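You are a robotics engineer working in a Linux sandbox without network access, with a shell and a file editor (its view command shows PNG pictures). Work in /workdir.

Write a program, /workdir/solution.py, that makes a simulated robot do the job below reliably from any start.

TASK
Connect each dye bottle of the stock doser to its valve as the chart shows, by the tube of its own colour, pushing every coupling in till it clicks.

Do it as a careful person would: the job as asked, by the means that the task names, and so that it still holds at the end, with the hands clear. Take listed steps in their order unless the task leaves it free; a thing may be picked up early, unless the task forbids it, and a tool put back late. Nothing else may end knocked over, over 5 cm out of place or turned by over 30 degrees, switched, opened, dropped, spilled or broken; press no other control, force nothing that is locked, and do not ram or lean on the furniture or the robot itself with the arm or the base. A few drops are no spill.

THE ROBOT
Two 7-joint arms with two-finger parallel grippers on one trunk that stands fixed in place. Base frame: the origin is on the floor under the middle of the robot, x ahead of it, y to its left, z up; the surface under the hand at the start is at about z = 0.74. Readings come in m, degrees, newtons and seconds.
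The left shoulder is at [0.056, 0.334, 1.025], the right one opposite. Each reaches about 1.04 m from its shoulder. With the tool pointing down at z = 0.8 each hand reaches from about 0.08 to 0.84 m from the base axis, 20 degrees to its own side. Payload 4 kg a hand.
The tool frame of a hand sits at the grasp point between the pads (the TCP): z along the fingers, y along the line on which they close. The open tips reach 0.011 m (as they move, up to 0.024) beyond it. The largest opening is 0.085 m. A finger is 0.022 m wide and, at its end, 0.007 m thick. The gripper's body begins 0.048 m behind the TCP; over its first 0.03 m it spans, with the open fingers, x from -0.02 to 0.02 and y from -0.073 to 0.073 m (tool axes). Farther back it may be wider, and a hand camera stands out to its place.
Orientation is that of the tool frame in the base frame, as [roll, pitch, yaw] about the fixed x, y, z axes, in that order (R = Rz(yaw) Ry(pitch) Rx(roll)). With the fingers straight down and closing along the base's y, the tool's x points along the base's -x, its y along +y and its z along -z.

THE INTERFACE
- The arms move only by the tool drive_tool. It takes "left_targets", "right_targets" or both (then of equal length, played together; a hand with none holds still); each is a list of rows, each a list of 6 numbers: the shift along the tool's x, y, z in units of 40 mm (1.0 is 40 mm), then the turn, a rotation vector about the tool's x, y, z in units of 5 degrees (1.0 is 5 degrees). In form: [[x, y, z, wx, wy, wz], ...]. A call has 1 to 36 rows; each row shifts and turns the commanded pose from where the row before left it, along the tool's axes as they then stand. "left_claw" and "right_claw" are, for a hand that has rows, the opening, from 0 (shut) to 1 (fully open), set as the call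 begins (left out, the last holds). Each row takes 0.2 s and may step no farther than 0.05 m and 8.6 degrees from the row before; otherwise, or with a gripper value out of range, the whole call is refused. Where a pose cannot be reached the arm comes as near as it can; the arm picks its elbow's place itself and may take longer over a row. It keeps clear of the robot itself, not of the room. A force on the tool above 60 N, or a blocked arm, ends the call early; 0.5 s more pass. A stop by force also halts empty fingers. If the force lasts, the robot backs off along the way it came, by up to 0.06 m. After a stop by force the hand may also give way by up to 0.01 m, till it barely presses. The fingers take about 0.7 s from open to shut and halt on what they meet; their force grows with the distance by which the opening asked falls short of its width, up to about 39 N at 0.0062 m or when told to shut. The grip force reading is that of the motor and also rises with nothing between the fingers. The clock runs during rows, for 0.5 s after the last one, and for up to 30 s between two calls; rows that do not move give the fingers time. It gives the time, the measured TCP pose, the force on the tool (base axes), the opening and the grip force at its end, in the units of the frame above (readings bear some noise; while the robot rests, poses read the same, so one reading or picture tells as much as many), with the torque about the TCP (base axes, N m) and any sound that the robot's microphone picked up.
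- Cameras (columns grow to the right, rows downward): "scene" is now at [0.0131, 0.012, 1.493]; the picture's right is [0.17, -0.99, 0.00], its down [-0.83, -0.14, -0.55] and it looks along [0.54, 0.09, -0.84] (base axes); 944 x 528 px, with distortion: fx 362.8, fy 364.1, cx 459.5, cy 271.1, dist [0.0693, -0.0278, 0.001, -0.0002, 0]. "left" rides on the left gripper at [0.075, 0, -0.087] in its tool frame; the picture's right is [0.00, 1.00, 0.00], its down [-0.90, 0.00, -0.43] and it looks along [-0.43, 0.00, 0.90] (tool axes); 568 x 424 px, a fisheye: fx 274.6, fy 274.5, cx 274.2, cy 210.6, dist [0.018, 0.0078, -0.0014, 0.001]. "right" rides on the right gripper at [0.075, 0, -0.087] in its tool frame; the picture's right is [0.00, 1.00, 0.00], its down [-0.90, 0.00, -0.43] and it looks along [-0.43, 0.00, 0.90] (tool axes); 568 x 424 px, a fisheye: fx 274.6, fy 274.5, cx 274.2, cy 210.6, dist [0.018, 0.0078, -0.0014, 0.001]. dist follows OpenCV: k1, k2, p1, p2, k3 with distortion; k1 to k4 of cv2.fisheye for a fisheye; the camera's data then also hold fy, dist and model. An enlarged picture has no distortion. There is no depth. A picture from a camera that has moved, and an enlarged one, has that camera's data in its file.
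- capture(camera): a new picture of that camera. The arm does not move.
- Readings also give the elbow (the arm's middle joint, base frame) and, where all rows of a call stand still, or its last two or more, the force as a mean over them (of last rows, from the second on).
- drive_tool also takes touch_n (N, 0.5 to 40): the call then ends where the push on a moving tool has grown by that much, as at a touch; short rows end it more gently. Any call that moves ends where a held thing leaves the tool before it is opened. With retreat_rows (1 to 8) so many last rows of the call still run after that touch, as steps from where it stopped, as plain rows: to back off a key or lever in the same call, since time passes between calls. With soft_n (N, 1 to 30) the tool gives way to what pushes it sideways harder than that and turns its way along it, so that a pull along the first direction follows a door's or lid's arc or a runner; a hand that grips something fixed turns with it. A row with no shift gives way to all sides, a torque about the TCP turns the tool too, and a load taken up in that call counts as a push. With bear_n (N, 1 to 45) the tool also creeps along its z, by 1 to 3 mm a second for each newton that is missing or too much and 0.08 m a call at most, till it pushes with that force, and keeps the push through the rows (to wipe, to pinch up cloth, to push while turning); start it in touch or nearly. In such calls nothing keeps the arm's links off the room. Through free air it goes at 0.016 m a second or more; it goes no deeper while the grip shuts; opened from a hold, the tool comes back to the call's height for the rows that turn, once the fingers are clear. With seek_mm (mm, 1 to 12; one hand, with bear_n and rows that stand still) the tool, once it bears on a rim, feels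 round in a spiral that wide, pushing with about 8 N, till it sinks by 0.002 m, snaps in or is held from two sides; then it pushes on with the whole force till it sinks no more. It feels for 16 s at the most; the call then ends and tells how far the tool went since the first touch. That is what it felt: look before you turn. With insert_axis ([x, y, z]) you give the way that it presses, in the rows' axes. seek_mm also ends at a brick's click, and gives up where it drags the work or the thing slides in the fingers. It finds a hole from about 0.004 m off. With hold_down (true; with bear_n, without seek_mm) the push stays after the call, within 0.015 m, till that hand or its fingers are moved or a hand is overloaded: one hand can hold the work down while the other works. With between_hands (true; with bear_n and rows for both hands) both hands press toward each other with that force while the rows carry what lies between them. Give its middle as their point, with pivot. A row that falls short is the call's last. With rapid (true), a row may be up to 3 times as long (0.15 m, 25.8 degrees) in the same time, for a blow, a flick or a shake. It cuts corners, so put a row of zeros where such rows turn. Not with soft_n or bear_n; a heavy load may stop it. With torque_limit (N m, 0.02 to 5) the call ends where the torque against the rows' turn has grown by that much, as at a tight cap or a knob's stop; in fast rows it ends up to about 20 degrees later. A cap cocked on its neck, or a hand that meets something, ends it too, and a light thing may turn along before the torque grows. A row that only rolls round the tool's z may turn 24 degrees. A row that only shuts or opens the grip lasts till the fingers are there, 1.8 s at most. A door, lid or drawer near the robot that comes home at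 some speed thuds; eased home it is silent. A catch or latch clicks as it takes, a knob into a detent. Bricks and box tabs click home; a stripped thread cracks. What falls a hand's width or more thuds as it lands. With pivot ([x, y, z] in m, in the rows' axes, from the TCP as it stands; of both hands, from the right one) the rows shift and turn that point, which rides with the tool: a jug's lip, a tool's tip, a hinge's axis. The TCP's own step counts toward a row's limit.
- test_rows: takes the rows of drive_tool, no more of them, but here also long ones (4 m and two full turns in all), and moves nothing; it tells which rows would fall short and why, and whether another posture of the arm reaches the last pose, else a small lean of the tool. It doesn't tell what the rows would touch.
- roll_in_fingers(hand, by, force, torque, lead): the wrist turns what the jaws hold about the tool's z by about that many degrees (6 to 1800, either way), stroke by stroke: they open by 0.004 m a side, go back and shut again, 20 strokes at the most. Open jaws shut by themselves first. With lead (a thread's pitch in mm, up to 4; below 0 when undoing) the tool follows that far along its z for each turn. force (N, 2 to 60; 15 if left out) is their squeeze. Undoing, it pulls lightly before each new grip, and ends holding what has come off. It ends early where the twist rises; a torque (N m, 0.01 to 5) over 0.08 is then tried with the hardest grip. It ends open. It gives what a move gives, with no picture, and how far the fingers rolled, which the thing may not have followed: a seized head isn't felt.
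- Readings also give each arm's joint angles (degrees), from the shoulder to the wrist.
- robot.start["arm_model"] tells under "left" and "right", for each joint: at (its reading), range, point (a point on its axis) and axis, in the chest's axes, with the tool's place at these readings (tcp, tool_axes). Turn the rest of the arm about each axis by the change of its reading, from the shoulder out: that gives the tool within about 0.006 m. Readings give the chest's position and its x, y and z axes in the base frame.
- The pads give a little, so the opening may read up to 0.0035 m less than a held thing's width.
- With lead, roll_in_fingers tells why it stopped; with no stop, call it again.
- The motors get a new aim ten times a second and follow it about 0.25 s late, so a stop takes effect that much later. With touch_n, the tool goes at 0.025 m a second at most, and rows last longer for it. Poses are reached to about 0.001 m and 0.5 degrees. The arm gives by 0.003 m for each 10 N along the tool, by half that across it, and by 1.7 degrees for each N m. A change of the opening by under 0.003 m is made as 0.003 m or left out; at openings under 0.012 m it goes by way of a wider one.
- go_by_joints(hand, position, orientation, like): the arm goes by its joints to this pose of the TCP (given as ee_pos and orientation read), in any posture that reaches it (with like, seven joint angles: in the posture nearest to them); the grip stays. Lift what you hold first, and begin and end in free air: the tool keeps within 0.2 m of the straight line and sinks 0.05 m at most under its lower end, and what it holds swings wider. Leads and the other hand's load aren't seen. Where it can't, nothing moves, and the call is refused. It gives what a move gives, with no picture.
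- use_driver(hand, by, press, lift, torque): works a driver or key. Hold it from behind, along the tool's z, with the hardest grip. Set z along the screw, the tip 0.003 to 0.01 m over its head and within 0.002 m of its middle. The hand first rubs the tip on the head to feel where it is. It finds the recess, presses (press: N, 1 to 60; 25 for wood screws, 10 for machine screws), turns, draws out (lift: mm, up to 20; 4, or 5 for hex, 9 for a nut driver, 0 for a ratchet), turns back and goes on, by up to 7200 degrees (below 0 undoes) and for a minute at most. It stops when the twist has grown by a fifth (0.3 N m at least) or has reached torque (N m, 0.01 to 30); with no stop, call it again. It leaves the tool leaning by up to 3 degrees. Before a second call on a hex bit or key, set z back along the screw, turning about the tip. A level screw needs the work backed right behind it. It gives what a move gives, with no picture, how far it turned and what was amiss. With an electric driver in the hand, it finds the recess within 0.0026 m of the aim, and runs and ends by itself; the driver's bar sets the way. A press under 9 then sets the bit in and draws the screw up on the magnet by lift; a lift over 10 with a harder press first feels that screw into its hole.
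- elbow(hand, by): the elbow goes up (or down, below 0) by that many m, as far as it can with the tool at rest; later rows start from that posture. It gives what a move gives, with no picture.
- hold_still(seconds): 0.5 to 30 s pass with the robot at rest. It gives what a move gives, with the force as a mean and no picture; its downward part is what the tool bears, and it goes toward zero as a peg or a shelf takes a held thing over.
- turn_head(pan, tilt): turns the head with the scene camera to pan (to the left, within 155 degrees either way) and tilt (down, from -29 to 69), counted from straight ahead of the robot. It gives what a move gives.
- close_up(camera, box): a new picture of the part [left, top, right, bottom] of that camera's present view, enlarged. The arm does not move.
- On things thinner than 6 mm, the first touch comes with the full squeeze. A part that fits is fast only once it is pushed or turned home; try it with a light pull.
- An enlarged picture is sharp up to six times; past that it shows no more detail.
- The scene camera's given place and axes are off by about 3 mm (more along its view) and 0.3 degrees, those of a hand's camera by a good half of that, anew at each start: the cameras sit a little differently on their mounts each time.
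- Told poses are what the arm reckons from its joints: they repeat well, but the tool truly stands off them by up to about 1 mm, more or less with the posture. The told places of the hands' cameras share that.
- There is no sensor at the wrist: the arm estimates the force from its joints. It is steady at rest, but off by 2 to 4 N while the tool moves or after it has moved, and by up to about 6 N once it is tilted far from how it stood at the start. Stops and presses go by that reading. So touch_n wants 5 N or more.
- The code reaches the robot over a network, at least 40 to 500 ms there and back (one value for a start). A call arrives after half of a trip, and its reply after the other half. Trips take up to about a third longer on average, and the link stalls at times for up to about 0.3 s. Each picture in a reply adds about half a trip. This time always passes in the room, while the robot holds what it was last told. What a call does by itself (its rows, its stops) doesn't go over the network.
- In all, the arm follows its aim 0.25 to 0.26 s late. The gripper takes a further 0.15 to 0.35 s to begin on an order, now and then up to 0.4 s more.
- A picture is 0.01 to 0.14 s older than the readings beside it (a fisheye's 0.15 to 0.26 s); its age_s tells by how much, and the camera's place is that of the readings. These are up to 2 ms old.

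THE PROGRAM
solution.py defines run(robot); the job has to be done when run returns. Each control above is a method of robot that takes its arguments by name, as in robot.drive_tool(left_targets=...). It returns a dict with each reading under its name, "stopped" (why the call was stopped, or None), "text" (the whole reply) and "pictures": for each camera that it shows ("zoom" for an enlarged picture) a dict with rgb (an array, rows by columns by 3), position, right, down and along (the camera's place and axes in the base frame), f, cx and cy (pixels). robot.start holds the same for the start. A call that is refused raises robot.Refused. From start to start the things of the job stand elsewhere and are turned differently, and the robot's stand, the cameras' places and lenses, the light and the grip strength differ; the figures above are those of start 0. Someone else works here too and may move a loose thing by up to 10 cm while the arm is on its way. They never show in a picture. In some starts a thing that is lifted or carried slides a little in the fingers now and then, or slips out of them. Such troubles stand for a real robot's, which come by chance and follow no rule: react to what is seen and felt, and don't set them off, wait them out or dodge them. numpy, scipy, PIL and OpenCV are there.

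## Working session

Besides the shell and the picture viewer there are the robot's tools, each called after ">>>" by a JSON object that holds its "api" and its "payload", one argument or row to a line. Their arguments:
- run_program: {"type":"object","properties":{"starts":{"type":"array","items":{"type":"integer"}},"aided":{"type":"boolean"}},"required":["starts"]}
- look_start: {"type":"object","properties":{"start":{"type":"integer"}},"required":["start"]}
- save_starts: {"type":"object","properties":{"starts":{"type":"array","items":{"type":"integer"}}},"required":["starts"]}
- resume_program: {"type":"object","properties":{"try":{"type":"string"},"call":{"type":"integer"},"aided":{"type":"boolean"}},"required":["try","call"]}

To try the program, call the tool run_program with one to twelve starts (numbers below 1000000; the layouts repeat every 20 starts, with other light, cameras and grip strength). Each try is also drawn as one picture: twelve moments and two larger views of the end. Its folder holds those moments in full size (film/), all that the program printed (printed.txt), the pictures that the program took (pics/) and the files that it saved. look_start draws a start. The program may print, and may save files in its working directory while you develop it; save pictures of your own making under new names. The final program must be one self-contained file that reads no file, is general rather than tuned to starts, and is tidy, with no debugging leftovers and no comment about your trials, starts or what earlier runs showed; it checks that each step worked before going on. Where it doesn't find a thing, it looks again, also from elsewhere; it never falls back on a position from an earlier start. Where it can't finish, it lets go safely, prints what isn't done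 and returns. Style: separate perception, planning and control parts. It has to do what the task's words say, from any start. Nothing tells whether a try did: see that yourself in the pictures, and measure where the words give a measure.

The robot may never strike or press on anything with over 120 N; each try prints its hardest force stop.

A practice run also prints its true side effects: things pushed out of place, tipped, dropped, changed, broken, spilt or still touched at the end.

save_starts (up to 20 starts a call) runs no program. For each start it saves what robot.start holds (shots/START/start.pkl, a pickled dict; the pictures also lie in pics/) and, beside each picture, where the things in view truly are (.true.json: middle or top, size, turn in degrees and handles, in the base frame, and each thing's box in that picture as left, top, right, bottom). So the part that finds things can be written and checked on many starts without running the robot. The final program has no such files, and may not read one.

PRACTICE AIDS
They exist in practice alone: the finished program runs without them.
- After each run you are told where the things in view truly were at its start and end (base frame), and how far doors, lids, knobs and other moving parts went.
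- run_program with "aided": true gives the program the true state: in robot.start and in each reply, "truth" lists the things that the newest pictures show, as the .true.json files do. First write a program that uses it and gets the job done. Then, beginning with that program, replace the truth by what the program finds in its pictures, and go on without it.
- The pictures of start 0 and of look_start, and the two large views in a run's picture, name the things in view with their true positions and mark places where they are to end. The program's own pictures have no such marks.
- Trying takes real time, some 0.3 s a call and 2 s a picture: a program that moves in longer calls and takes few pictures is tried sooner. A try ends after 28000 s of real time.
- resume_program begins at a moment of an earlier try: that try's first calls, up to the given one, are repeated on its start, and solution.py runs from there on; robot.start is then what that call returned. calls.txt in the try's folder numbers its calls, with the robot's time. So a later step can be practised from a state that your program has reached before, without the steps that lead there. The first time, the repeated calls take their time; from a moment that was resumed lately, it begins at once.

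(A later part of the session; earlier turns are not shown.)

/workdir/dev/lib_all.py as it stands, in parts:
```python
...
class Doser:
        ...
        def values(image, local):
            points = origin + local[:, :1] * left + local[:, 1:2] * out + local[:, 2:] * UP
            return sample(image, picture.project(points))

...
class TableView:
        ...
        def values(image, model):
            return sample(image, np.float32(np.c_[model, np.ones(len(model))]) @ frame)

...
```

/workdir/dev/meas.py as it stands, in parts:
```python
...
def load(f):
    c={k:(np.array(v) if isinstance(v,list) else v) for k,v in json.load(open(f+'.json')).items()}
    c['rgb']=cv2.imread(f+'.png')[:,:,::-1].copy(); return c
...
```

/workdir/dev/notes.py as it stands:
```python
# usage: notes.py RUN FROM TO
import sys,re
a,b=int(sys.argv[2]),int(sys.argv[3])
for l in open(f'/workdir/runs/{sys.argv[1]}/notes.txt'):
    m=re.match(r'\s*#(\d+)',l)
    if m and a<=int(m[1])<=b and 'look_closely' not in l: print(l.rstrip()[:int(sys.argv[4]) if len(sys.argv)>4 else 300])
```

```bash
cd /workdir; cat > dev/t_rows.py <<'EOF'
import pickle,glob,re,collections
for d in sorted(glob.glob('/workdir/runs/018_start*')):
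    LOG=[x for x in pickle.load(open(d+'/log.pkl','rb'))[1] if isinstance(x[2],dict)]
    for i,(n,kw,q) in enumerate(LOG,1):
        if n=='test_rows' and 'every row is in reach' not in q['text']:
            print(d[-7:],i,list(kw)[0][:5],len(list(kw.values())[0]),q['text'][:330].replace('\n',' '))
EOF
python dev/t_rows.py | head -40; grep -h choose_hand runs/018_start*/notes.txt | grep 'blue.*-0.2095\|red.*-0.1615' | cut -c1-120
```

```text
_start1 366 right 11 right hand would fall short: row 4, 5, 6, 7, 8 (row 4: joint 6, 7 at its end (1 is at the shoulder); short by 0.039 m and 12.0 degrees; another posture of the arm reaches the last pose)
start10 158 right 8 right hand would fall short: row 4, 5 (row 4: joint 4 at its end (1 is at the shoulder); short by 0.045 m and 0.0 degrees; another posture of the arm reaches the last pose)
start10 199 right 10 right hand would fall short: row 5 (row 5: joint 6, 7 at its end (1 is at the shoulder); short by 0.01 m and 1.0 degrees; another posture of the arm reaches the last pose)
start13 178 right 10 right hand would fall short: row 4, 5 (row 4: joint 7 at its end (1 is at the shoulder); short by 0.004 m and 0.0 degrees; another posture of the arm reaches the last pose)
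start13 179 right 6 right hand would fall short: row 4, 5 (row 4: joint 7 at its end (1 is at the shoulder); short by 0.004 m and 0.0 degrees; another posture of the arm reaches the last pose)
start15 290 right 6 right hand would fall short: row 4, 5 (row 4: joint 7 at its end (1 is at the shoulder); short by 0.009 m and 0.0 degrees; another posture of the arm reaches the last pose)
start15 313 right 6 right hand would fall short: row 5 (row 5: joint 7 at its end (1 is at the shoulder); short by 0.038 m and 0.0 degrees; another posture of the arm reaches the last pose)
start15 353 right 6 right hand would fall short: row 5 (row 5: joint 7 at its end (1 is at the shoulder); short by 0.078 m and 1.0 degrees; another posture of the arm reaches the last pose)
start15 354 right 9 right hand would fall short: row 4, 5, 6 (row 4: joint 7 at its end (1 is at the shoulder); short by 0.038 m and 0.0 degrees; another posture of the arm reaches the last pose)
start15 355 right 6 right hand would fall short: row 4, 5, 6 (row 4: joint 7 at its end (1 is at the shoulder); short by 0.038 m and 0.0 degrees; another posture of the arm reaches the last pose)
start15 370 right 6 right hand would fall short: row 5 (row 5: joint 7 at its end (1 is at the shoulder); short by 0.061 m and 0.0 degrees; another posture of the arm reaches the last pose)
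start15 578 right 3 right hand would fall short: row 1, 2, 3 (row 1: joint 4 at its end (1 is at the shoulder); short by 0.012 m and 4.0 degrees; no clear posture reaches the last pose from here; it does with the tool turned by [-10.0, 10.0, -6.0] degrees about the base axes)
start15 579 right 3 right hand would fall short: row 1, 2, 3 (row 1: joint 4 at its end (1 is at the shoulder); short by 0.012 m and 4.0 degrees; no clear posture reaches the last pose from here; it does with the tool turned by [-10.0, 10.0, -6.0] degrees about the base axes)
start15 580 right 3 right hand would fall short: row 1, 2, 3 (row 1: joint 4 at its end (1 is at the shoulder); short by 0.012 m and 4.0 degrees; no clear posture reaches the last pose from here; it does with the tool turned by [-10.0, 10.0, -6.0] degrees about the base axes)
start15 581 right 3 right hand would fall short: row 1, 2, 3 (row 1: joint 4 at its end (1 is at the shoulder); short by 0.014 m and 5.0 degrees; no clear posture reaches the last pose from here; it does with the tool turned by [-10.0, 10.0, -6.0] degrees about the base axes)
start15 582 right 3 right hand would fall short: row 1, 2, 3 (row 1: joint 4 at its end (1 is at the shoulder); short by 0.012 m and 4.0 degrees; no clear posture reaches the last pose from here; it does with the tool turned by [-10.0, 10.0, -6.0] degrees about the base axes)
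start15 583 right 3 right hand would fall short: row 1, 2, 3 (row 1: joint 4 at its end (1 is at the shoulder); short by 0.031 m and 9.0 degrees; no clear posture reaches the last pose from here; it does with the tool turned by [1.0, 15.0, -2.0] degrees about the base axes)
start15 624 right 3 right hand would fall short: row 1, 2, 3 (row 1: joint 4 at its end (1 is at the shoulder); short by 0.008 m and 2.0 degrees; no clear posture reaches the last pose from here; it does with the tool turned by [-10.0, 10.0, -5.0] degrees about the base axes)
start15 625 right 3 right hand would fall short: row 1, 2, 3 (row 1: joint 4 at its end (1 is at the shoulder); short by 0.008 m and 2.0 degrees; no clear posture reaches the last pose from here; it does with the tool turned by [-10.0, 10.0, -5.0] degrees about the base axes)
start15 626 right 3 right hand would fall short: row 1, 2, 3 (row 1: joint 4 at its end (1 is at the shoulder); short by 0.008 m and 2.0 degrees; no clear posture reaches the last pose from here; it does with the tool turned by [-10.0, 10.0, -5.0] degrees about the base axes)
start15 627 right 3 right hand would fall short: row 1, 2, 3 (row 1: joint 4 at its end (1 is at the shoulder); short by 0.008 m and 2.0 degrees; no clear posture reaches the last pose from here; it does with the tool turned by [-10.0, 10.0, -5.0] degrees about the base axes)
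start15 628 right 3 right hand would fall short: row 1, 2, 3 (row 1: joint 4 at its end (1 is at the shoulder); short by 0.024 m and 7.0 degrees; no clear posture reaches the last pose from here; it does with the tool turned by [1.0, 15.0, -2.0] degrees about the base axes)
start17 292 right 10 right hand would fall short: row 4, 5, 6 (row 4: joint 7 at its end (1 is at the shoulder); short by 0.019 m and 0.0 degrees; another posture of the arm reaches the last pose)
start18 179 right 10 right hand would fall short: row 4, 5, 6, 7, 8 (row 4: joint 7 at its end (1 is at the shoulder); short by 0.014 m and 3.0 degrees; another posture of the arm reaches the last pose)
start18 223 right 10 right hand would fall short: row 4, 5, 6, 7, 8 (row 4: joint 6, 7 at its end (1 is at the shoulder); short by 0.038 m and 12.0 degrees; another posture of the arm reaches the last pose)
start18 246 right 11 right hand would fall short: row 4, 5, 6, 7, 8 (row 4: joint 6, 7 at its end (1 is at the shoulder); short by 0.057 m and 19.0 degrees; another posture of the arm reaches the last pose)
start18 271 right 11 right hand would fall short: row 4, 5, 6, 7, 8, 9 (row 4: joint 6, 7 at its end (1 is at the shoulder); short by 0.067 m and 24.0 degrees; another posture of the arm reaches the last pose)
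start19 203 left_ 11 left hand would fall short: row 4, 5, 6, 7, 8 (row 4: joint 7 at its end (1 is at the shoulder); short by 0.077 m and 16.0 degrees; another posture of the arm reaches the last pose)
_start3 165 left_ 11 left hand would fall short: row 4, 5, 6, 7, 8 (row 4: joint 7 at its end (1 is at the shoulder); short by 0.084 m and 19.0 degrees; another posture of the arm reaches the last pose)
_start3 253 right 9 right hand would fall short: row 4, 5, 6 (row 4: joint 7 at its end (1 is at the shoulder); short by 0.01 m and 0.0 degrees; another posture of the arm reaches the last pose)
_start3 254 right 6 right hand would fall short: row 4, 5, 6 (row 4: joint 7 at its end (1 is at the shoulder); short by 0.01 m and 0.0 degrees; another posture of the arm reaches the last pose)
_start3 277 right 11 right hand would fall short: row 4, 5, 6, 7, 8 (row 4: joint 7 at its end (1 is at the shoulder); short by 0.048 m and 11.0 degrees; another posture of the arm reaches the last pose)
_start3 675 right 7 right hand would fall short: row 4, 6, 7 (row 4: the arm would meet the robot's body; short by 0.022 m and 14.0 degrees; another posture of the arm reaches the last pose)
_start3 691 right 7 right hand would fall short: row 3, 4, 5, 6, 7 (row 3: joint 6, 7 at its end (1 is at the shoulder); short by 0.051 m and 29.0 degrees; another posture of the arm reaches the last pose)
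_start4 195 right 10 right hand would fall short: row 4, 5, 6, 7, 8 (row 4: joint 7 at its end (1 is at the shoulder); short by 0.015 m and 3.0 degrees; another posture of the arm reaches the last pose)
_start4 388 right 10 right hand would fall short: row 5, 6, 7 (row 5: joint 7 at its end (1 is at the shoulder); short by 0.02 m and 0.0 degrees; another posture of the arm reaches the last pose)
_start4 413 right 10 right hand would fall short: row 5, 6, 7 (row 5: joint 7 at its end (1 is at the shoulder); short by 0.038 m and 0.0 degrees; another posture of the arm reaches the last pose)
_start4 482 right 6 right hand would fall short: row 5, 6 (row 5: joint 6, 7 at its end (1 is at the shoulder); short by 0.047 m and 0.0 degrees; another posture of the arm reaches the last pose)
_start7 224 right 10 right hand would fall short: row 5 (row 5: joint 7 at its end (1 is at the shoulder); short by 0.034 m and 0.0 degrees; another posture of the arm reaches the last pose)
#179-180 choose_hand[<plug blue(0.502,0.258,0.7485,106,0,s1.32) -0.2095>] -> [left 105.5 True] 
#203-204 choose_hand[<plug blue(0.470,0.247,0.7485,104,0,s1.33) -0.2095>] -> [left 104 True] 
#365-367 choose_hand[<plug red(0.445,0.061,0.7485,115,0,s1.41) -0.1615>] -> [right -244.8 True] 
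#390-391 choose_hand[<plug red(0.426,0.054,0.7485,126,0,s1.40) -0.1615>] -> [right -233.8 True] 
#198-200 choose_hand[<plug blue(0.386,0.084,0.7485,90,0,s1.43) -0.2095>] -> [right -270 True] 
#345-346 choose_hand[<plug red(0.552,-0.131,0.7485,-59,0,s1.01) -0.1615>] -> [right -59.25 True] 
#201-202 choose_hand[<plug blue(0.389,0.260,0.7485,88,0,s1.44) -0.2095>] -> [left 88.5 True] 
#286-287 choose_hand[<plug red(0.454,0.052,0.7485,60,0,s1.14) -0.1615>] -> [right 60 True] 
#308-309 choose_hand[<plug red(0.400,0.115,0.7485,73,0,s1.43) -0.1615>] -> [right 73 True] 
#177-180 choose_hand[<plug blue(0.436,0.109,0.7485,82,0,s1.43) -0.2095>] -> [left 81.5 False] 
#201-202 choose_hand[<plug blue(0.482,-0.005,0.7485,29,0,s0.97) -0.2095>] -> [right 29.25 True] 
#287-288 choose_hand[<plug red(0.336,0.118,0.7485,88,0,s1.48) -0.1615>] -> [right 87.75 True] 
#191-192 choose_hand[<plug blue(0.609,0.101,0.7485,59,0,s1.30) -0.2095>] -> [left 59.25 False] 
#205-206 choose_hand[<plug blue(0.589,0.113,0.7485,78,0,s1.22) -0.2095>] -> [left 78.5 False] 
#228-229 choose_hand[<plug blue(0.520,-0.178,0.7485,-20,0,s1.19) -0.2095>] -> [right -20 True] 
#250-251 choose_hand[<plug blue(0.583,0.044,0.7485,52,0,s0.95) -0.2095>] -> [left 52.25 False] 
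#264-265 choose_hand[<plug blue(0.503,-0.182,0.7485,-30,0,s1.39) -0.2095>] -> [right -30 True] 
#290-290 choose_hand[<plug blue(0.627,0.031,0.7485,64,0,s1.05) -0.2095>] -> None 
#290-291 choose_hand[<plug blue(0.570,-0.241,0.7485,-19,0,s1.14) -0.2095>] -> [right -19.25 True] 
#313-313 choose_hand[<plug blue(0.628,0.031,0.7485,66,0,s1.05) -0.2095>] -> None 
#313-314 choose_hand[<plug blue(0.564,-0.258,0.7485,-30,0,s1.21) -0.2095>] -> [right -30 True] 
#353-356 choose_hand[<plug red(0.558,-0.060,0.7485,72,0,s1.34) -0.1615>] -> [left 71.5 False] 
#370-371 choose_hand[<plug red(0.518,-0.040,0.7485,57,0,s1.43) -0.1615>] -> [right 57 True] 
#188-189 choose_hand[<plug blue(0.492,0.160,0.7485,90,0,s1.39) -0.2095>] -> [left 90 False] 
#210-211 choose_hand[<plug blue(0.543,0.017,0.7485,51,0,s1.26) -0.2095>] -> [right 50.75 True] 
#291-293 choose_hand[<plug red(0.402,0.157,0.7485,87,0,s1.48) -0.1615>] -> [right -273 True] 
#178-180 choose_hand[<plug blue(0.483,0.099,0.7485,96,0,s1.38) -0.2095>] -> [right -263.8 True] 
#315-316 choose_hand[<plug red(0.382,0.028,0.7485,87,0,s1.45) -0.1615>] -> [right 87 True] 
#247-248 choose_hand[<plug blue(0.542,0.164,0.7485,87,0,s1.33) -0.2095>] -> [left 87 False] 
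#269-270 choose_hand[<plug blue(0.536,-0.133,0.7485,-5,0,s1.16) -0.2095>] -> [right -5.25 True] 
#350-351 choose_hand[<plug red(0.461,-0.048,0.7485,140,0,s1.36) -0.1615>] -> [right -220 True] 
#374-375 choose_hand[<plug red(0.466,-0.012,0.7485,128,0,s1.47) -0.1615>] -> [right -232.2 True] 
#208-209 choose_hand[<plug blue(0.531,0.175,0.7485,116,0,s1.31) -0.2095>] -> [left 116.2 False] 
#230-231 choose_hand[<plug blue(0.571,0.107,0.7485,6,0,s1.20) -0.2095>] -> [left 5.5 False] 
#252-255 choose_hand[<plug blue(0.511,-0.089,0.7485,78,0,s1.27) -0.2095>] -> [left 77.75 False] 
#276-278 choose_hand[<plug blue(0.475,0.157,0.7485,105,0,s1.35) -0.2095>] -> [right -255.2 True] 
#365-366 choose_hand[<plug red(0.450,0.210,0.7485,89,0,s1.46) -0.1615>] -> [left 89.25 False] 
#387-388 choose_hand[<plug red(0.489,0.012,0.7485,34,0,s1.42) -0.1615>] -> [right 33.75 True] 
#194-196 choose_hand[<plug blue(0.441,0.179,0.7485,98,0,s1.39) -0.2095>] -> [right -262.2 True] 
#387-389 choose_hand[<plug red(0.317,0.196,0.7485,98,0,s1.30) -0.1615>] -> [right -261.5 True] 
#412-414 choose_hand[<plug red(0.358,0.183,0.7485,97,0,s1.46) -0.1615>] -> [right -263 True] 
#177-178 choose_hand[<plug blue(0.389,0.259,0.7485,89,0,s1.45) -0.2095>] -> [left 89.25 True] 
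#263-264 choose_hand[<plug red(0.269,0.192,0.7485,94,0,s1.48) -0.1615>] -> [left 94.5 True] 
#285-286 choose_hand[<plug red(0.300,0.195,0.7485,93,0,s1.50) -0.1615>] -> [left 93 True] 
#223-225 choose_hand[<plug blue(0.388,0.110,0.7485,88,0,s1.45) -0.2095>] -> [right -271.5 True] 
#331-332 choose_hand[<plug red(0.309,0.111,0.7485,102,0,s1.48) -0.1615>] -> [right 101.5 True] 
```

```bash
cd /workdir; ls runs/018_start5; cat > dev/t_push.py <<'EOF'
import pickle,glob,sys,numpy as np
rows=[]
for d in sorted(glob.glob(f'/workdir/runs/{sys.argv[1]}')):
    LOG=[x for x in pickle.load(open(d+'/log.pkl','rb'))[1] if isinstance(x[2],dict)]
    i=0
    while i<len(LOG):
        if 'pivot' in LOG[i][1]:
            j=i
            while j<len(LOG) and 'pivot' in LOG[j][1]: j+=1
            h='left' if 'left_targets' in LOG[i][1] else 'right'
            P=np.array([LOG[k][2][h+'_ee_pos'] for k in range(i-1,j-1)]); F=-np.array([LOG[k][2][h+'_contact_force'][0] for k in range(i-1,j-1)])
            click=any('snap' in LOG[k][2]['text'] for k in range(i,j))
            adv=np.diff(P[:,0])*1e3; loaded=(F[1:]>14)&(F[:-1]>14)
            n=len(adv)-(1 if click else 0)
            rows.append((adv[:n][loaded[:n]].sum(),d[-7:],i,click,' '.join(f'{f:.0f}' for f in F[1:]),adv.sum()))
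            i=j
        else: i+=1
rows.sort(key=lambda r:-r[0])
for r in rows[:26]: print(f'{r[0]:.1f} {r[1]} {r[2]} {r[3]} total {r[5]:.0f}: {r[4]}')
print(len(rows)); 
for r in rows[26:]:
    if not r[3]: print(f'{r[0]:.1f} {r[1]} {r[2]} {r[3]} total {r[5]:.0f}: {r[4]}')
EOF
python dev/t_push.py '018_*'; sed -n '/^def fit_doser/,/^def /p' src/b_see.py; grep -n 'def plug_box' -A6 src/*.py
```

```text
calls.txt
film
film.png
log.pkl
notes.txt
pics
printed.txt
solution.py
states.pkl
19.6 start10 223 False total 29: 5 6 8 11 7 6 9 14 17 21 21 19 20 18 22 20 19 22 22 19
16.0 _start1 414 False total 30: 2 2 1 3 7 9 10 7 9 14 18 19 16 20 17 20 17 18 17
14.1 start17 272 True total 23: 5 9 11 15 17 20 23 24 28 17 18 22 18 22 10
10.3 start15 171 True total 24: 1 3 6 8 4 6 10 11 15 17 19 19 23 15 15 15
9.5 _start4 341 False total 20: 3 5 7 8 4 6 9 12 13 16 17 18 17 20 22 24 26 24 26
9.1 start15 391 True total 25: 3 5 6 7 6 6 8 13 14 18 19 22 15 14 13
8.1 start19 98 True total 24: 1 4 5 8 10 6 8 11 15 17 21 21 21 21 15 13 13
7.8 start13 266 True total 26: 1 1 2 4 5 7 3 4 8 9 12 16 18 20 14 14 13
6.9 _start1 439 False total 7: 5 8 11 15 17 21 19 20 20
6.8 _start4 526 True total 22: 4 8 11 12 15 15 11 16 18 15 17 20 10 10
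6.0 start19 330 True total 26: -0 0 2 5 6 8 4 7 10 14 16 17 20 14 13 12
5.9 _start1 454 False total 6: 2 8 11 14 16 20 22 25 24 23
5.1 start10 279 False total 5: 5 8 10 14 17 21 24 23 22
4.9 start10 249 False total 5: 5 6 10 13 16 19 21 22 20
4.5 start10 264 False total 5: 4 8 10 11 15 18 21 23 21
4.5 start13 309 True total 24: 0 3 4 7 9 7 5 11 12 14 16 18 14 12 12 14
3.9 start17 172 True total 17: 6 10 13 12 14 17 21 22 24 22 10 10
3.8 _start4 99 True total 22: 1 3 6 8 11 8 10 14 18 16 17 21 24 8 8
3.3 start19 227 True total 26: 2 5 9 10 14 14 11 13 19 20 23 26 26 14 14 14
3.2 start13 36 True total 23: -0 1 4 6 8 4 5 9 11 10 13 17 14 13 11
2.9 start13 222 True total 30: -0 1 2 2 6 8 11 13 7 10 14 17 20 23 19 13 13 10
2.7 _start1 344 True total 26: -0 1 3 5 6 2 3 6 8 12 14 17 17 17 12 13 12
2.7 start10 37 True total 13: 6 9 12 16 18 17 21 24 25 28 13
2.7 _start4 438 True total 13: 4 9 13 16 18 18 9 8 13 12
2.7 _start7 201 True total 28: 2 2 2 4 6 7 5 7 8 11 14 17 20 21 23 14 18 14
2.5 start15 37 False total 15: 2 5 5 9 12 7 10 12 14 18 21 23 26 28
102
2.5 start10 90 False total 17: 2 4 7 11 12 14 16 18 13 15 17 20 12
1.6 _start1 470 False total 12: 2 5 9 13 15 19 23 25 26 12
0.4 start10 74 False total 0: 6 9 12 16 18 21 22 26 28 30
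0.3 _start4 325 False total 0: 5 8 11 12 16 18 22 23 25 28
0.0 _start4 366 False total 3: 4 7 10 11 13 12
def fit_doser(pictures, guess, slots, reach):
    """The doser's pose from the open holes that the pictures show, and how many agree with it."""
    seen = [(picture, slot, find_hole(picture, guess, slot, reach))
            for picture in pictures for slot in slots]
    seen = [item for item in seen if item[2] is not None]
    if not seen:
        return guess, 0

    def misses(pose):
        doser = Doser(*pose)
        return np.array([(picture.project(doser.socket(slot)) - pixel) / picture.focal
                         * np.linalg.norm(doser.socket(slot) - picture.position)
                         for picture, slot, pixel in seen])

    def residuals(pose):
        return np.r_[misses(pose).ravel() / 0.0007, (pose[2] - guess.heading) / 3.0]

    pose = least_squares(residuals, (guess.x, guess.y, guess.heading), loss="soft_l1",
                         x_scale=(0.001, 0.001, 0.3)).x
    return Doser(*pose), int((np.linalg.norm(misses(pose), axis=1) < 0.002).sum())


def read_letter(mask):
src/b_see.py:117:def plug_box(slot):
src/b_see.py-118-    """The room that a plugged coupling takes, in the doser's frame."""
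src/b_see.py-119-    return ((slot - BODY_RADIUS, 0.0, SOCKET_HEIGHT - BODY_RADIUS),
src/b_see.py-120-            (slot + BODY_RADIUS, BODY_FRONT - FERRULE_END, SOCKET_HEIGHT + BODY_RADIUS))
src/b_see.py-121-
src/b_see.py-122-
src/b_see.py-123-def face_ring(slot, radius, count=8):
```

```bash
cd /workdir; python dev/notes.py 018_start1 180 325 230 | grep -v choose_grasp | sed 's/stopped in row \([0-9]*\) (left hand): the force on the tool changed.*got/STOP\1/' | grep -v '^  #' | cut -c1-220 | head -50
```

```text
#191-195 pick[left G(r3.0,d6.8,l0,r0,o16,c1.50) blue(0.503,0.258,0.7485,106,0,s1.45) blue(0.502,0.258,0.7485,106,0,s1.32)] -> H(31.6,17.0,-0.2) P(0.4935,0.2882,0.7654,105.8,-0.2) w0.006 g38.0 F[0.5, 0.0, 0.5] t291.0 err(
#196-197 carry[left P(0.4119,0.2715,0.7774,105.9,-0.2)] TROUBLE the left arm was stopped: stopped in row 3 (left hand): the force on the tool changed by as much as was asked; the commanded pose now lies on the row's line
#195-197 lay_down[left [0.5027 0.2579 0.7485] [105.9]] TROUBLE the left arm was stopped: stopped in row 3 (left hand): the force on the tool changed by as much as was asked; the commanded pose now lies on the row's line,
#180-197 do[<plug blue(0.502,0.258,0.7485,106,0,s1.32) -0.2095> left 105.5 True] TROUBLE the left arm was stopped: stopped in row 3 (left hand): the force on the tool changed by as much as was asked; the commanded pose n
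#198-199 carry[left P(0.4114,0.2775,0.7774,105.5,-0.2)] TROUBLE the left arm was stopped: stopped in row 3 (left hand): the force on the tool changed by as much as was asked; the commanded pose now lies on the row's line
#197-199 lay_down[left [0.4987 0.2693 0.7846] [105.5]] TROUBLE the left arm was stopped: stopped in row 3 (left hand): the force on the tool changed by as much as was asked; the commanded pose now lies on the row's line,
#197-201 let_go[left] -> None P(0.4687,0.2746,0.7927,105.4,-1.0) w0.0168 g0.1 F[0.0, -0.5, -0.5] t303.9
#202-203 survey[] -> None plugged [-0.1135, -0.0655, 0.054, 0.158] red(0.331,0.168,0.7485,82,0,s1.50)L104 red(0.373,0.155,0.7485,86,0,s1.49)L104 blue(0.498,0.258,0.7485,101,0,s1.32)L12 blue(0.470,0.247,0.7485,104,0,s1.33
#203-204 choose_hand[<plug blue(0.470,0.247,0.7485,104,0,s1.33) -0.2095>] -> [left 104 True]
#215-219 pick[left G(r8.5,d3.0,l7,r-12,o23,c1.23) blue(0.471,0.247,0.7485,106,0,s1.50) blue(0.470,0.247,0.7485,104,0,s1.33)] -> H(0.9,21.1,7.0) P(0.4680,0.2445,0.7692,105.3,7.0) w0.0168 g39.8 F[-1.1, 0.9, 1.7] t327.1 err
#219-222 carry[left P(0.5055,-0.2119,0.7940,5.9,7.0)] -> None P(0.5055,-0.2122,0.7936,5.9,6.9) w0.0168 g39.6 F[0.5, 4.7, 0.4] t351.5
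#222-224 check_hold[left H(0.9,21.1,7.0) blue] -> [pic H(0.6,21.1,6.5)] geo err(-0.1,-0.8,-0.1,tilt90,dip0) new err(0.2,-0.8,0.0,tilt90,dip-0) read [0.0006 -1 0.009085]
#226-227 enter[left D(0.5611,0.0044,5.89) -0.2095 H(0.6,21.1,6.5)] -> True P(0.5443,-0.2078,0.7948,6.1,6.2) w0.0168 g39.4 F[-1.0, 2.3, -0.8] t357.1
#227-246 push_home[left D(0.5611,0.0044,5.89) H(0.6,21.1,6.5) [0.8 2.4 1.5]] -> None n19 peak18 gap-31.7 clicks5
#219-247 plug_in[left blue -0.2095 H(0.9,21.1,7.0)] -> None P(0.5681,-0.2046,0.7948,5.3,5.8) w0.0265 g0.0 F[0.2, -0.3, 1.1] t373.9
#204-247 do[<plug blue(0.470,0.247,0.7485,104,0,s1.33) -0.2095> left 104 True] -> None
#249-250 survey[] -> None plugged [-0.2095, -0.1135, -0.0655, 0.054, 0.158] red(0.333,0.154,0.7485,92,0,s1.49)L104 red(0.441,0.058,0.7485,114,0,s1.41)L104 blue(0.501,0.259,0.7485,102,0,s1.33)L12
#250-251 choose_hand[<plug blue(0.501,0.259,0.7485,102,0,s1.33) 0.106>] -> [left 101.5 True]
#262-266 pick[left G(r3.0,d6.8,l0,r0,o16,c1.50) blue(0.502,0.259,0.7485,102,0,s1.50) blue(0.501,0.259,0.7485,102,0,s1.33)] -> H(31.3,17.3,0.1) P(0.4962,0.2895,0.7659,101.7,0.1) w0.006 g38.5 F[1.1, -0.9, -2.6] t401.4 err(
#267-268 carry[left P(0.4219,0.2543,0.7779,101.9,0.1)] TROUBLE the left arm was stopped: stopped in row 7 (left hand): the force on the tool changed by as much as was asked; the commanded pose now lies on the row's line,
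#266-268 lay_down[left [0.5022 0.2588 0.7485] [101.9]] TROUBLE the left arm was stopped: stopped in row 7 (left hand): the force on the tool changed by as much as was asked; the commanded pose now lies on the row's line,
#251-268 do[<plug blue(0.501,0.259,0.7485,102,0,s1.33) 0.106> left 101.5 True] TROUBLE the left arm was stopped: stopped in row 7 (left hand): the force on the tool changed by as much as was asked; the commanded pose now
#269-271 carry[left P(0.4216,0.2542,0.7779,102.6,0.1)] -> None P(0.4219,0.2543,0.7773,102.6,0.0) w0.0065 g38.6 F[5.1, -6.3, -1.4] t414.1
#268-273 lay_down[left [0.467  0.2537 0.791 ] [102.6]] -> None P(0.4231,0.2544,0.7681,103.0,-0.2) w0.0168 g0.0 F[0.7, 0.8, 0.3] t417.7
#268-273 let_go[left] -> None P(0.4231,0.2544,0.7681,103.0,-0.2) w0.0168 g0.0 F[0.7, 0.8, 0.3] t417.7
#274-275 survey[] -> None plugged [-0.2095, -0.1135, -0.0655, 0.054, 0.158] red(0.333,0.154,0.7485,92,0,s1.50)L104 red(0.446,0.061,0.7485,113,0,s1.40)L104 blue(0.437,0.229,0.7485,124,0,s1.38)L30
#275-276 choose_hand[<plug blue(0.437,0.229,0.7485,124,0,s1.38) 0.106>] -> [left 123.8 True]
#287-291 pick[left G(r8.5,d5.5,l12,r0,o27,c0.00) blue(0.438,0.228,0.7485,125,0,s1.50) blue(0.437,0.229,0.7485,124,0,s1.38)] -> H(0.4,18.7,12.2) P(0.4400,0.2253,0.7669,125.1,12.2) w0.0168 g39.7 F[1.2, -0.3, 1.5] t440.5 er
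#291-292 carry[left P(0.4712,0.1017,0.7914,5.9,12.2)] TROUBLE the left arm was stopped: stopped in row 3 (left hand): the force on the tool changed by as much as was asked; the commanded pose now lies on the row's line, 
#291-292 plug_in[left blue 0.106 H(0.4,18.7,12.2)] TROUBLE the left arm was stopped: stopped in row 3 (left hand): the force on the tool changed by as much as was asked; the commanded pose now lies on the row's line, as 
#276-292 do[<plug blue(0.437,0.229,0.7485,124,0,s1.38) 0.106> left 123.8 True] TROUBLE the left arm was stopped: stopped in row 3 (left hand): the force on the tool changed by as much as was asked; the commanded pose now
#293-294 carry[left P(0.4070,0.2122,0.7789,124.7,12.2)] -> None P(0.4084,0.2118,0.7801,124.9,11.9) w0.0168 g39.6 F[5.1, -1.5, -1.4] t448.7
#292-296 lay_down[left [0.4408 0.223  0.785 ] [124.7]] -> None P(0.4083,0.2115,0.7689,124.9,11.7) w0.0265 g0.1 F[1.5, -0.4, -1.2] t452.5
#292-296 let_go[left] -> None P(0.4083,0.2115,0.7689,124.9,11.7) w0.0265 g0.1 F[1.5, -0.4, -1.2] t452.5
#297-298 survey[] -> None plugged [-0.2095, -0.1135, -0.0655, 0.054, 0.158] red(0.333,0.154,0.7485,92,0,s1.49)L104 red(0.445,0.061,0.7485,114,0,s1.40)L104 blue(0.406,0.213,0.7485,132,0,s1.38)L34
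#298-299 choose_hand[<draw blue(0.448,0.161,0.7485,129,0,s0.00) None>] -> [left 129.2 False]
#310-314 pick[left G(r2.5,d5.5,l4,r0,o15,c2.10) blue(0.431,0.184,0.7467,130,-4,s0.00) blue(0.448,0.161,0.7485,129,0,s0.00)] -> H(-0.8,19.2,-0.1) P(0.4325,0.1825,0.7658,129.8,3.5) w0.0032 g40.3 F[0.8, -2.2, 0.7] t476.5 er
#315-316 carry[left P(0.3903,0.0679,0.7797,130.1,-0.1)] TROUBLE the left arm was stopped: stopped in row 3 (left hand): the force on the tool changed by as much as was asked; the commanded pose now lies on the row's line
#314-316 lay_down[left [0.407  0.0698 0.7485] [130.1]] TROUBLE the left arm was stopped: stopped in row 3 (left hand): the force on the tool changed by as much as was asked; the commanded pose now lies on the row's line,
#299-316 do[<draw blue(0.448,0.161,0.7485,129,0,s0.00) None> left 129.2 False] TROUBLE the left arm was stopped: stopped in row 3 (left hand): the force on the tool changed by as much as was asked; the commanded pose now
#317-318 carry[left P(0.4129,0.1428,0.7797,129.6,-0.1)] -> None P(0.4121,0.1427,0.7794,129.6,0.0) w0.0032 g39.7 F[0.4, -0.7, -1.5] t484.4
#316-320 lay_down[left [0.4428 0.1691 0.7835] [129.6]] -> None P(0.4134,0.1432,0.7676,129.6,-0.2) w0.0132 g0.1 F[0.0, -0.9, -0.6] t487.1
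#316-320 let_go[left] -> None P(0.4134,0.1432,0.7676,129.6,-0.2) w0.0132 g0.1 F[0.0, -0.9, -0.6] t487.1
#321-322 survey[] -> None plugged [-0.2095, -0.1135, -0.0655, 0.054, 0.158] red(0.333,0.154,0.7485,92,0,s1.50)L104 red(0.445,0.061,0.7485,114,0,s1.41)L104 blue(0.373,0.178,0.7485,146,0,s1.46)L34
#322-323 choose_hand[<plug blue(0.373,0.178,0.7485,146,0,s1.46) 0.106>] -> [left 145.5 True]
#323-363 do[<plug blue(0.373,0.178,0.7485,146,0,s1.46) 0.106> left 145.5 True] -> None
```

```bash
cd /workdir; sed -n 75,215p src/b_see.py
```

```text
    shares = dye_maps(np.reshape(colour / np.maximum(white, 1), (1, 3)))
    name = max(shares, key=lambda key: shares[key][0])
    return name if shares[name][0] > 0.15 else None


def local_white(rgb, reach):
    """The background's colour, with everything darker and narrower than `reach` pixels gone."""
    shrink = max(1, reach // 14)
    small = cv2.resize(rgb, None, fx=1 / shrink, fy=1 / shrink, interpolation=cv2.INTER_AREA) + 1
    kernel = cv2.getStructuringElement(cv2.MORPH_ELLIPSE, (reach // shrink | 1,) * 2)
    lowest = small.min(-1, keepdims=True)
    level = cv2.blur(cv2.morphologyEx(lowest, cv2.MORPH_CLOSE, kernel), (3, 3))[..., None]
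    plain = np.minimum(lowest / level, 1) ** 12 + 1e-9
    hue = cv2.GaussianBlur(np.concatenate([small / lowest * plain, plain], -1), (0, 0),
                           reach / shrink / 5)
    return np.maximum(cv2.resize(level * hue[..., :3] / hue[..., 3:], rgb.shape[1::-1]), 20)


@dataclass(frozen=True)
class Doser:
    """The middle of the foot of the doser's face, and the heading that leads into its sockets."""
    x: float
    y: float
    heading: float

    @property
    def axes(self):
        return np.stack([unit(self.heading + 90), -unit(self.heading), UP])

    def world(self, local):
        return np.asarray(local) @ self.axes + (self.x, self.y, TABLE_Z)

    def local(self, world):
        return (np.asarray(world) - (self.x, self.y, TABLE_Z)) @ self.axes.T

    def socket(self, slot, out=0.0):
        return self.world((slot, out, SOCKET_HEIGHT))

    def corners(self, box):
        return self.world(grid(*zip(*box)))


def plug_box(slot):
    """The room that a plugged coupling takes, in the doser's frame."""
    return ((slot - BODY_RADIUS, 0.0, SOCKET_HEIGHT - BODY_RADIUS),
            (slot + BODY_RADIUS, BODY_FRONT - FERRULE_END, SOCKET_HEIGHT + BODY_RADIUS))


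def face_ring(slot, radius, count=8):
    turn = np.linspace(0, 2 * np.pi, count, endpoint=False)
    return np.stack([slot + radius * np.cos(turn), 0 * turn,
                     SOCKET_HEIGHT + radius * np.sin(turn)], 1)


def guess_dosers(picture):
    """Likely doser poses, best first, from its row of rings and its blue valve block."""
    ratio = picture.rgb / local_white(picture.rgb, int(picture.focal[0] * 0.05))
    ink = np.clip(1 - ratio.min(-1), 0, 0.7)
    red, _, blue = np.moveaxis(picture.rgb, -1, 0)
    block = np.clip((blue - red) / (blue + 20) / 0.5, 0, 1)
    rings = np.concatenate([face_ring(slot, 0.0115) for slot in BOTTLE_SLOTS])
    bare = grid(np.array(BOTTLE_SLOTS) - 0.026, [0.0], SOCKET_HEIGHT + np.array([-0.01, 0, 0.01]))
    bare = np.concatenate([bare, grid(BOTTLE_SLOTS, [-0.012], [0.066])])
    top = grid(np.array(VALVE_SLOTS[:3]) - 0.024, [-0.015, -0.035, -0.06], [0.09])
    plate = grid(np.array(VALVE_SLOTS[:3]) - 0.024, [0.0], [0.02, 0.045, 0.07])

    def score(poses):
        origin = np.c_[poses[:, :2], np.full(len(poses), TABLE_Z)][:, None]
        left, out = unit(poses[:, 2] + 90)[:, None], -unit(poses[:, 2])[:, None]

        def values(image, local):
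            points = origin + local[:, :1] * left + local[:, 1:2] * out + local[:, 2:] * UP
            return sample(image, picture.project(points))

        each = values(ink, rings).reshape(len(poses), len(BOTTLE_SLOTS), -1).mean(2)
        return (0.5 * (each.mean(1) + each.min(1)) - values(ink, bare).mean(1)
                + 0.3 * (values(block, top).mean(1) - values(block, plate).mean(1)))

    across = span(-0.7, 0.7, 0.004)
    places = grid(span(0.25, 1.0, 0.004), across, [TABLE_Z + SOCKET_HEIGHT])
    redness = sample(ratio[..., 0] - ratio[..., 1], picture.project(places))
    redness = cv2.GaussianBlur(redness.reshape(-1, len(across)), (0, 0), 2.5)
    peaks = np.flatnonzero((redness == ndimage.maximum_filter(redness, 7)) & (redness > 0.04))
    found = []
    for peak in peaks[np.argsort(-redness.ravel()[peaks])][:25]:
        trials = grid(BOTTLE_SLOTS, span(-60, 60, 1.5))
        poses = np.c_[places[peak, :2] - trials[:, :1] * unit(trials[:, 1] + 90)[:, :2],
                      trials[:, 1]]
        pose, value = climb(score, poses[np.argmax(score(poses))], (0.003, 0.003, 1.0), 3)
        found.append((value, Doser(*pose)))
    return [doser for value, doser in sorted(found, key=lambda item: -item[0]) if value > 0.25]


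def find_hole(picture, doser, slot, reach):
    """The pixel of a socket's open hole within `reach` of where it should be, or None."""
    step, half = 0.0004, 0.0064
    if not picture.contains(picture.project(doser.socket(slot)), 6):
        return None
    offsets = span(-reach - half, reach + half, step)
    local = grid(slot + offsets, [0.0], SOCKET_HEIGHT + offsets)
    patch = picture.colours(doser.world(local)).mean(-1).reshape(len(offsets), -1)
    ring = span(-half, half, step)
    radius = np.hypot(*np.meshgrid(ring, ring))
    model = np.clip((radius - 0.003) / 0.0018, 0, 1).astype(np.float32)
    match = cv2.matchTemplate(patch, model, cv2.TM_CCOEFF_NORMED,
                              mask=(radius <= half).astype(np.float32))
    match = np.nan_to_num(match, nan=0.0, posinf=0.0, neginf=0.0)
    row, column = np.unravel_index(np.argmax(match), match.shape)
    window = patch[row:row + len(ring), column:column + len(ring)]
    rim = np.median(window[(radius > 0.005) & (radius <= half)])
    if match[row, column] < 0.78 or window[radius < 0.002].mean() > 0.75 * rim:
        return None
    middle = len(ring) // 2
    return picture.project(doser.world((slot + offsets[row + middle], 0.0,
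                                        SOCKET_HEIGHT + offsets[column + middle])))


def fit_doser(pictures, guess, slots, reach):
    """The doser's pose from the open holes that the pictures show, and how many agree with it."""
    seen = [(picture, slot, find_hole(picture, guess, slot, reach))
            for picture in pictures for slot in slots]
    seen = [item for item in seen if item[2] is not None]
    if not seen:
        return guess, 0

    def misses(pose):
        doser = Doser(*pose)
        return np.array([(picture.project(doser.socket(slot)) - pixel) / picture.focal
                         * np.linalg.norm(doser.socket(slot) - picture.position)
                         for picture, slot, pixel in seen])

    def residuals(pose):
        return np.r_[misses(pose).ravel() / 0.0007, (pose[2] - guess.heading) / 3.0]

    pose = least_squares(residuals, (guess.x, guess.y, guess.heading), loss="soft_l1",
                         x_scale=(0.001, 0.001, 0.3)).x
    return Doser(*pose), int((np.linalg.norm(misses(pose), axis=1) < 0.002).sum())


def read_letter(mask):
    """A, B, C or D from the holes in an upright letter's mask, or None."""
```

```bash
cd /workdir; python - <<'EOF'
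import pickle
LOG=[x for x in pickle.load(open('runs/018_start5/log.pkl','rb'))[1] if isinstance(x[2],dict)]
for i in (344,345,346,347,348):
    n,kw,q=LOG[i-1]
    print(i,n,len(kw.get('left_targets',[])),q.get('left_ee_pos'),q.get('left_joint angles'),q.get('time_s'),q.get('left_elbow'),[l for l in q['text'].split('\n') if not l.startswith(('left','right','chest','head','time'))])
print(LOG[345][1])
st=pickle.load(open('runs/018_start5/log.pkl','rb'))[0]; print(st['arm_model']['left']['range'])
EOF
grep -l 'did not reach' runs/01[4-8]*/notes.txt
```

```text
344 drive_tool 2 [0.2516, 0.1463, 0.7655] [-99.0, -41.0, -135.8, 131.6, -37.5, 29.5, 87.7] 582.6 [0.087, 0.0508, 1.3389] []
345 drive_tool 23 [0.4274, 0.2806, 0.8347] [-170.1, -22.2, -174.1, 129.6, -1.9, 16.4, 176.4] 595.1 [0.2139, 0.2852, 1.4141] []
346 drive_tool 2 [0.429, 0.2816, 0.8129] [-170.9, -25.8, -175.2, 130.7, -0.6, 11.7, 176.4] 597.1 [0.2381, 0.2831, 1.4031] []
347 test_rows 3 None None None None ['every row is in reach']
348 drive_tool 7 [0.3353, 0.2148, 0.7764] [-150.0, -29.4, -170.6, 144.5, 0.0, -4.9, 158.4] 606.8 [0.231, 0.2109, 1.391] []
{'left_targets': [[0.06063805040564337, 0.055231172773554355, 0.5589720715974883, 0.11842739645132694, -0.01219307973904032, 0.274267934613626], [0.06260595315671899, 0.05952995916109637, 0.558313452301251, 0.11866694403526985, -0.010692832145225734, 0.27417258142699624]], 'touch_n': 14}
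[[-175.0, 175.0], [-126.0, 126.0], [-175.0, 175.0], [2.0, 145.0], [-175.0, 175.0], [-117.0, 117.0], [-175.0, 175.0]]
runs/018_start3/notes.txt
runs/018_start5/notes.txt
```

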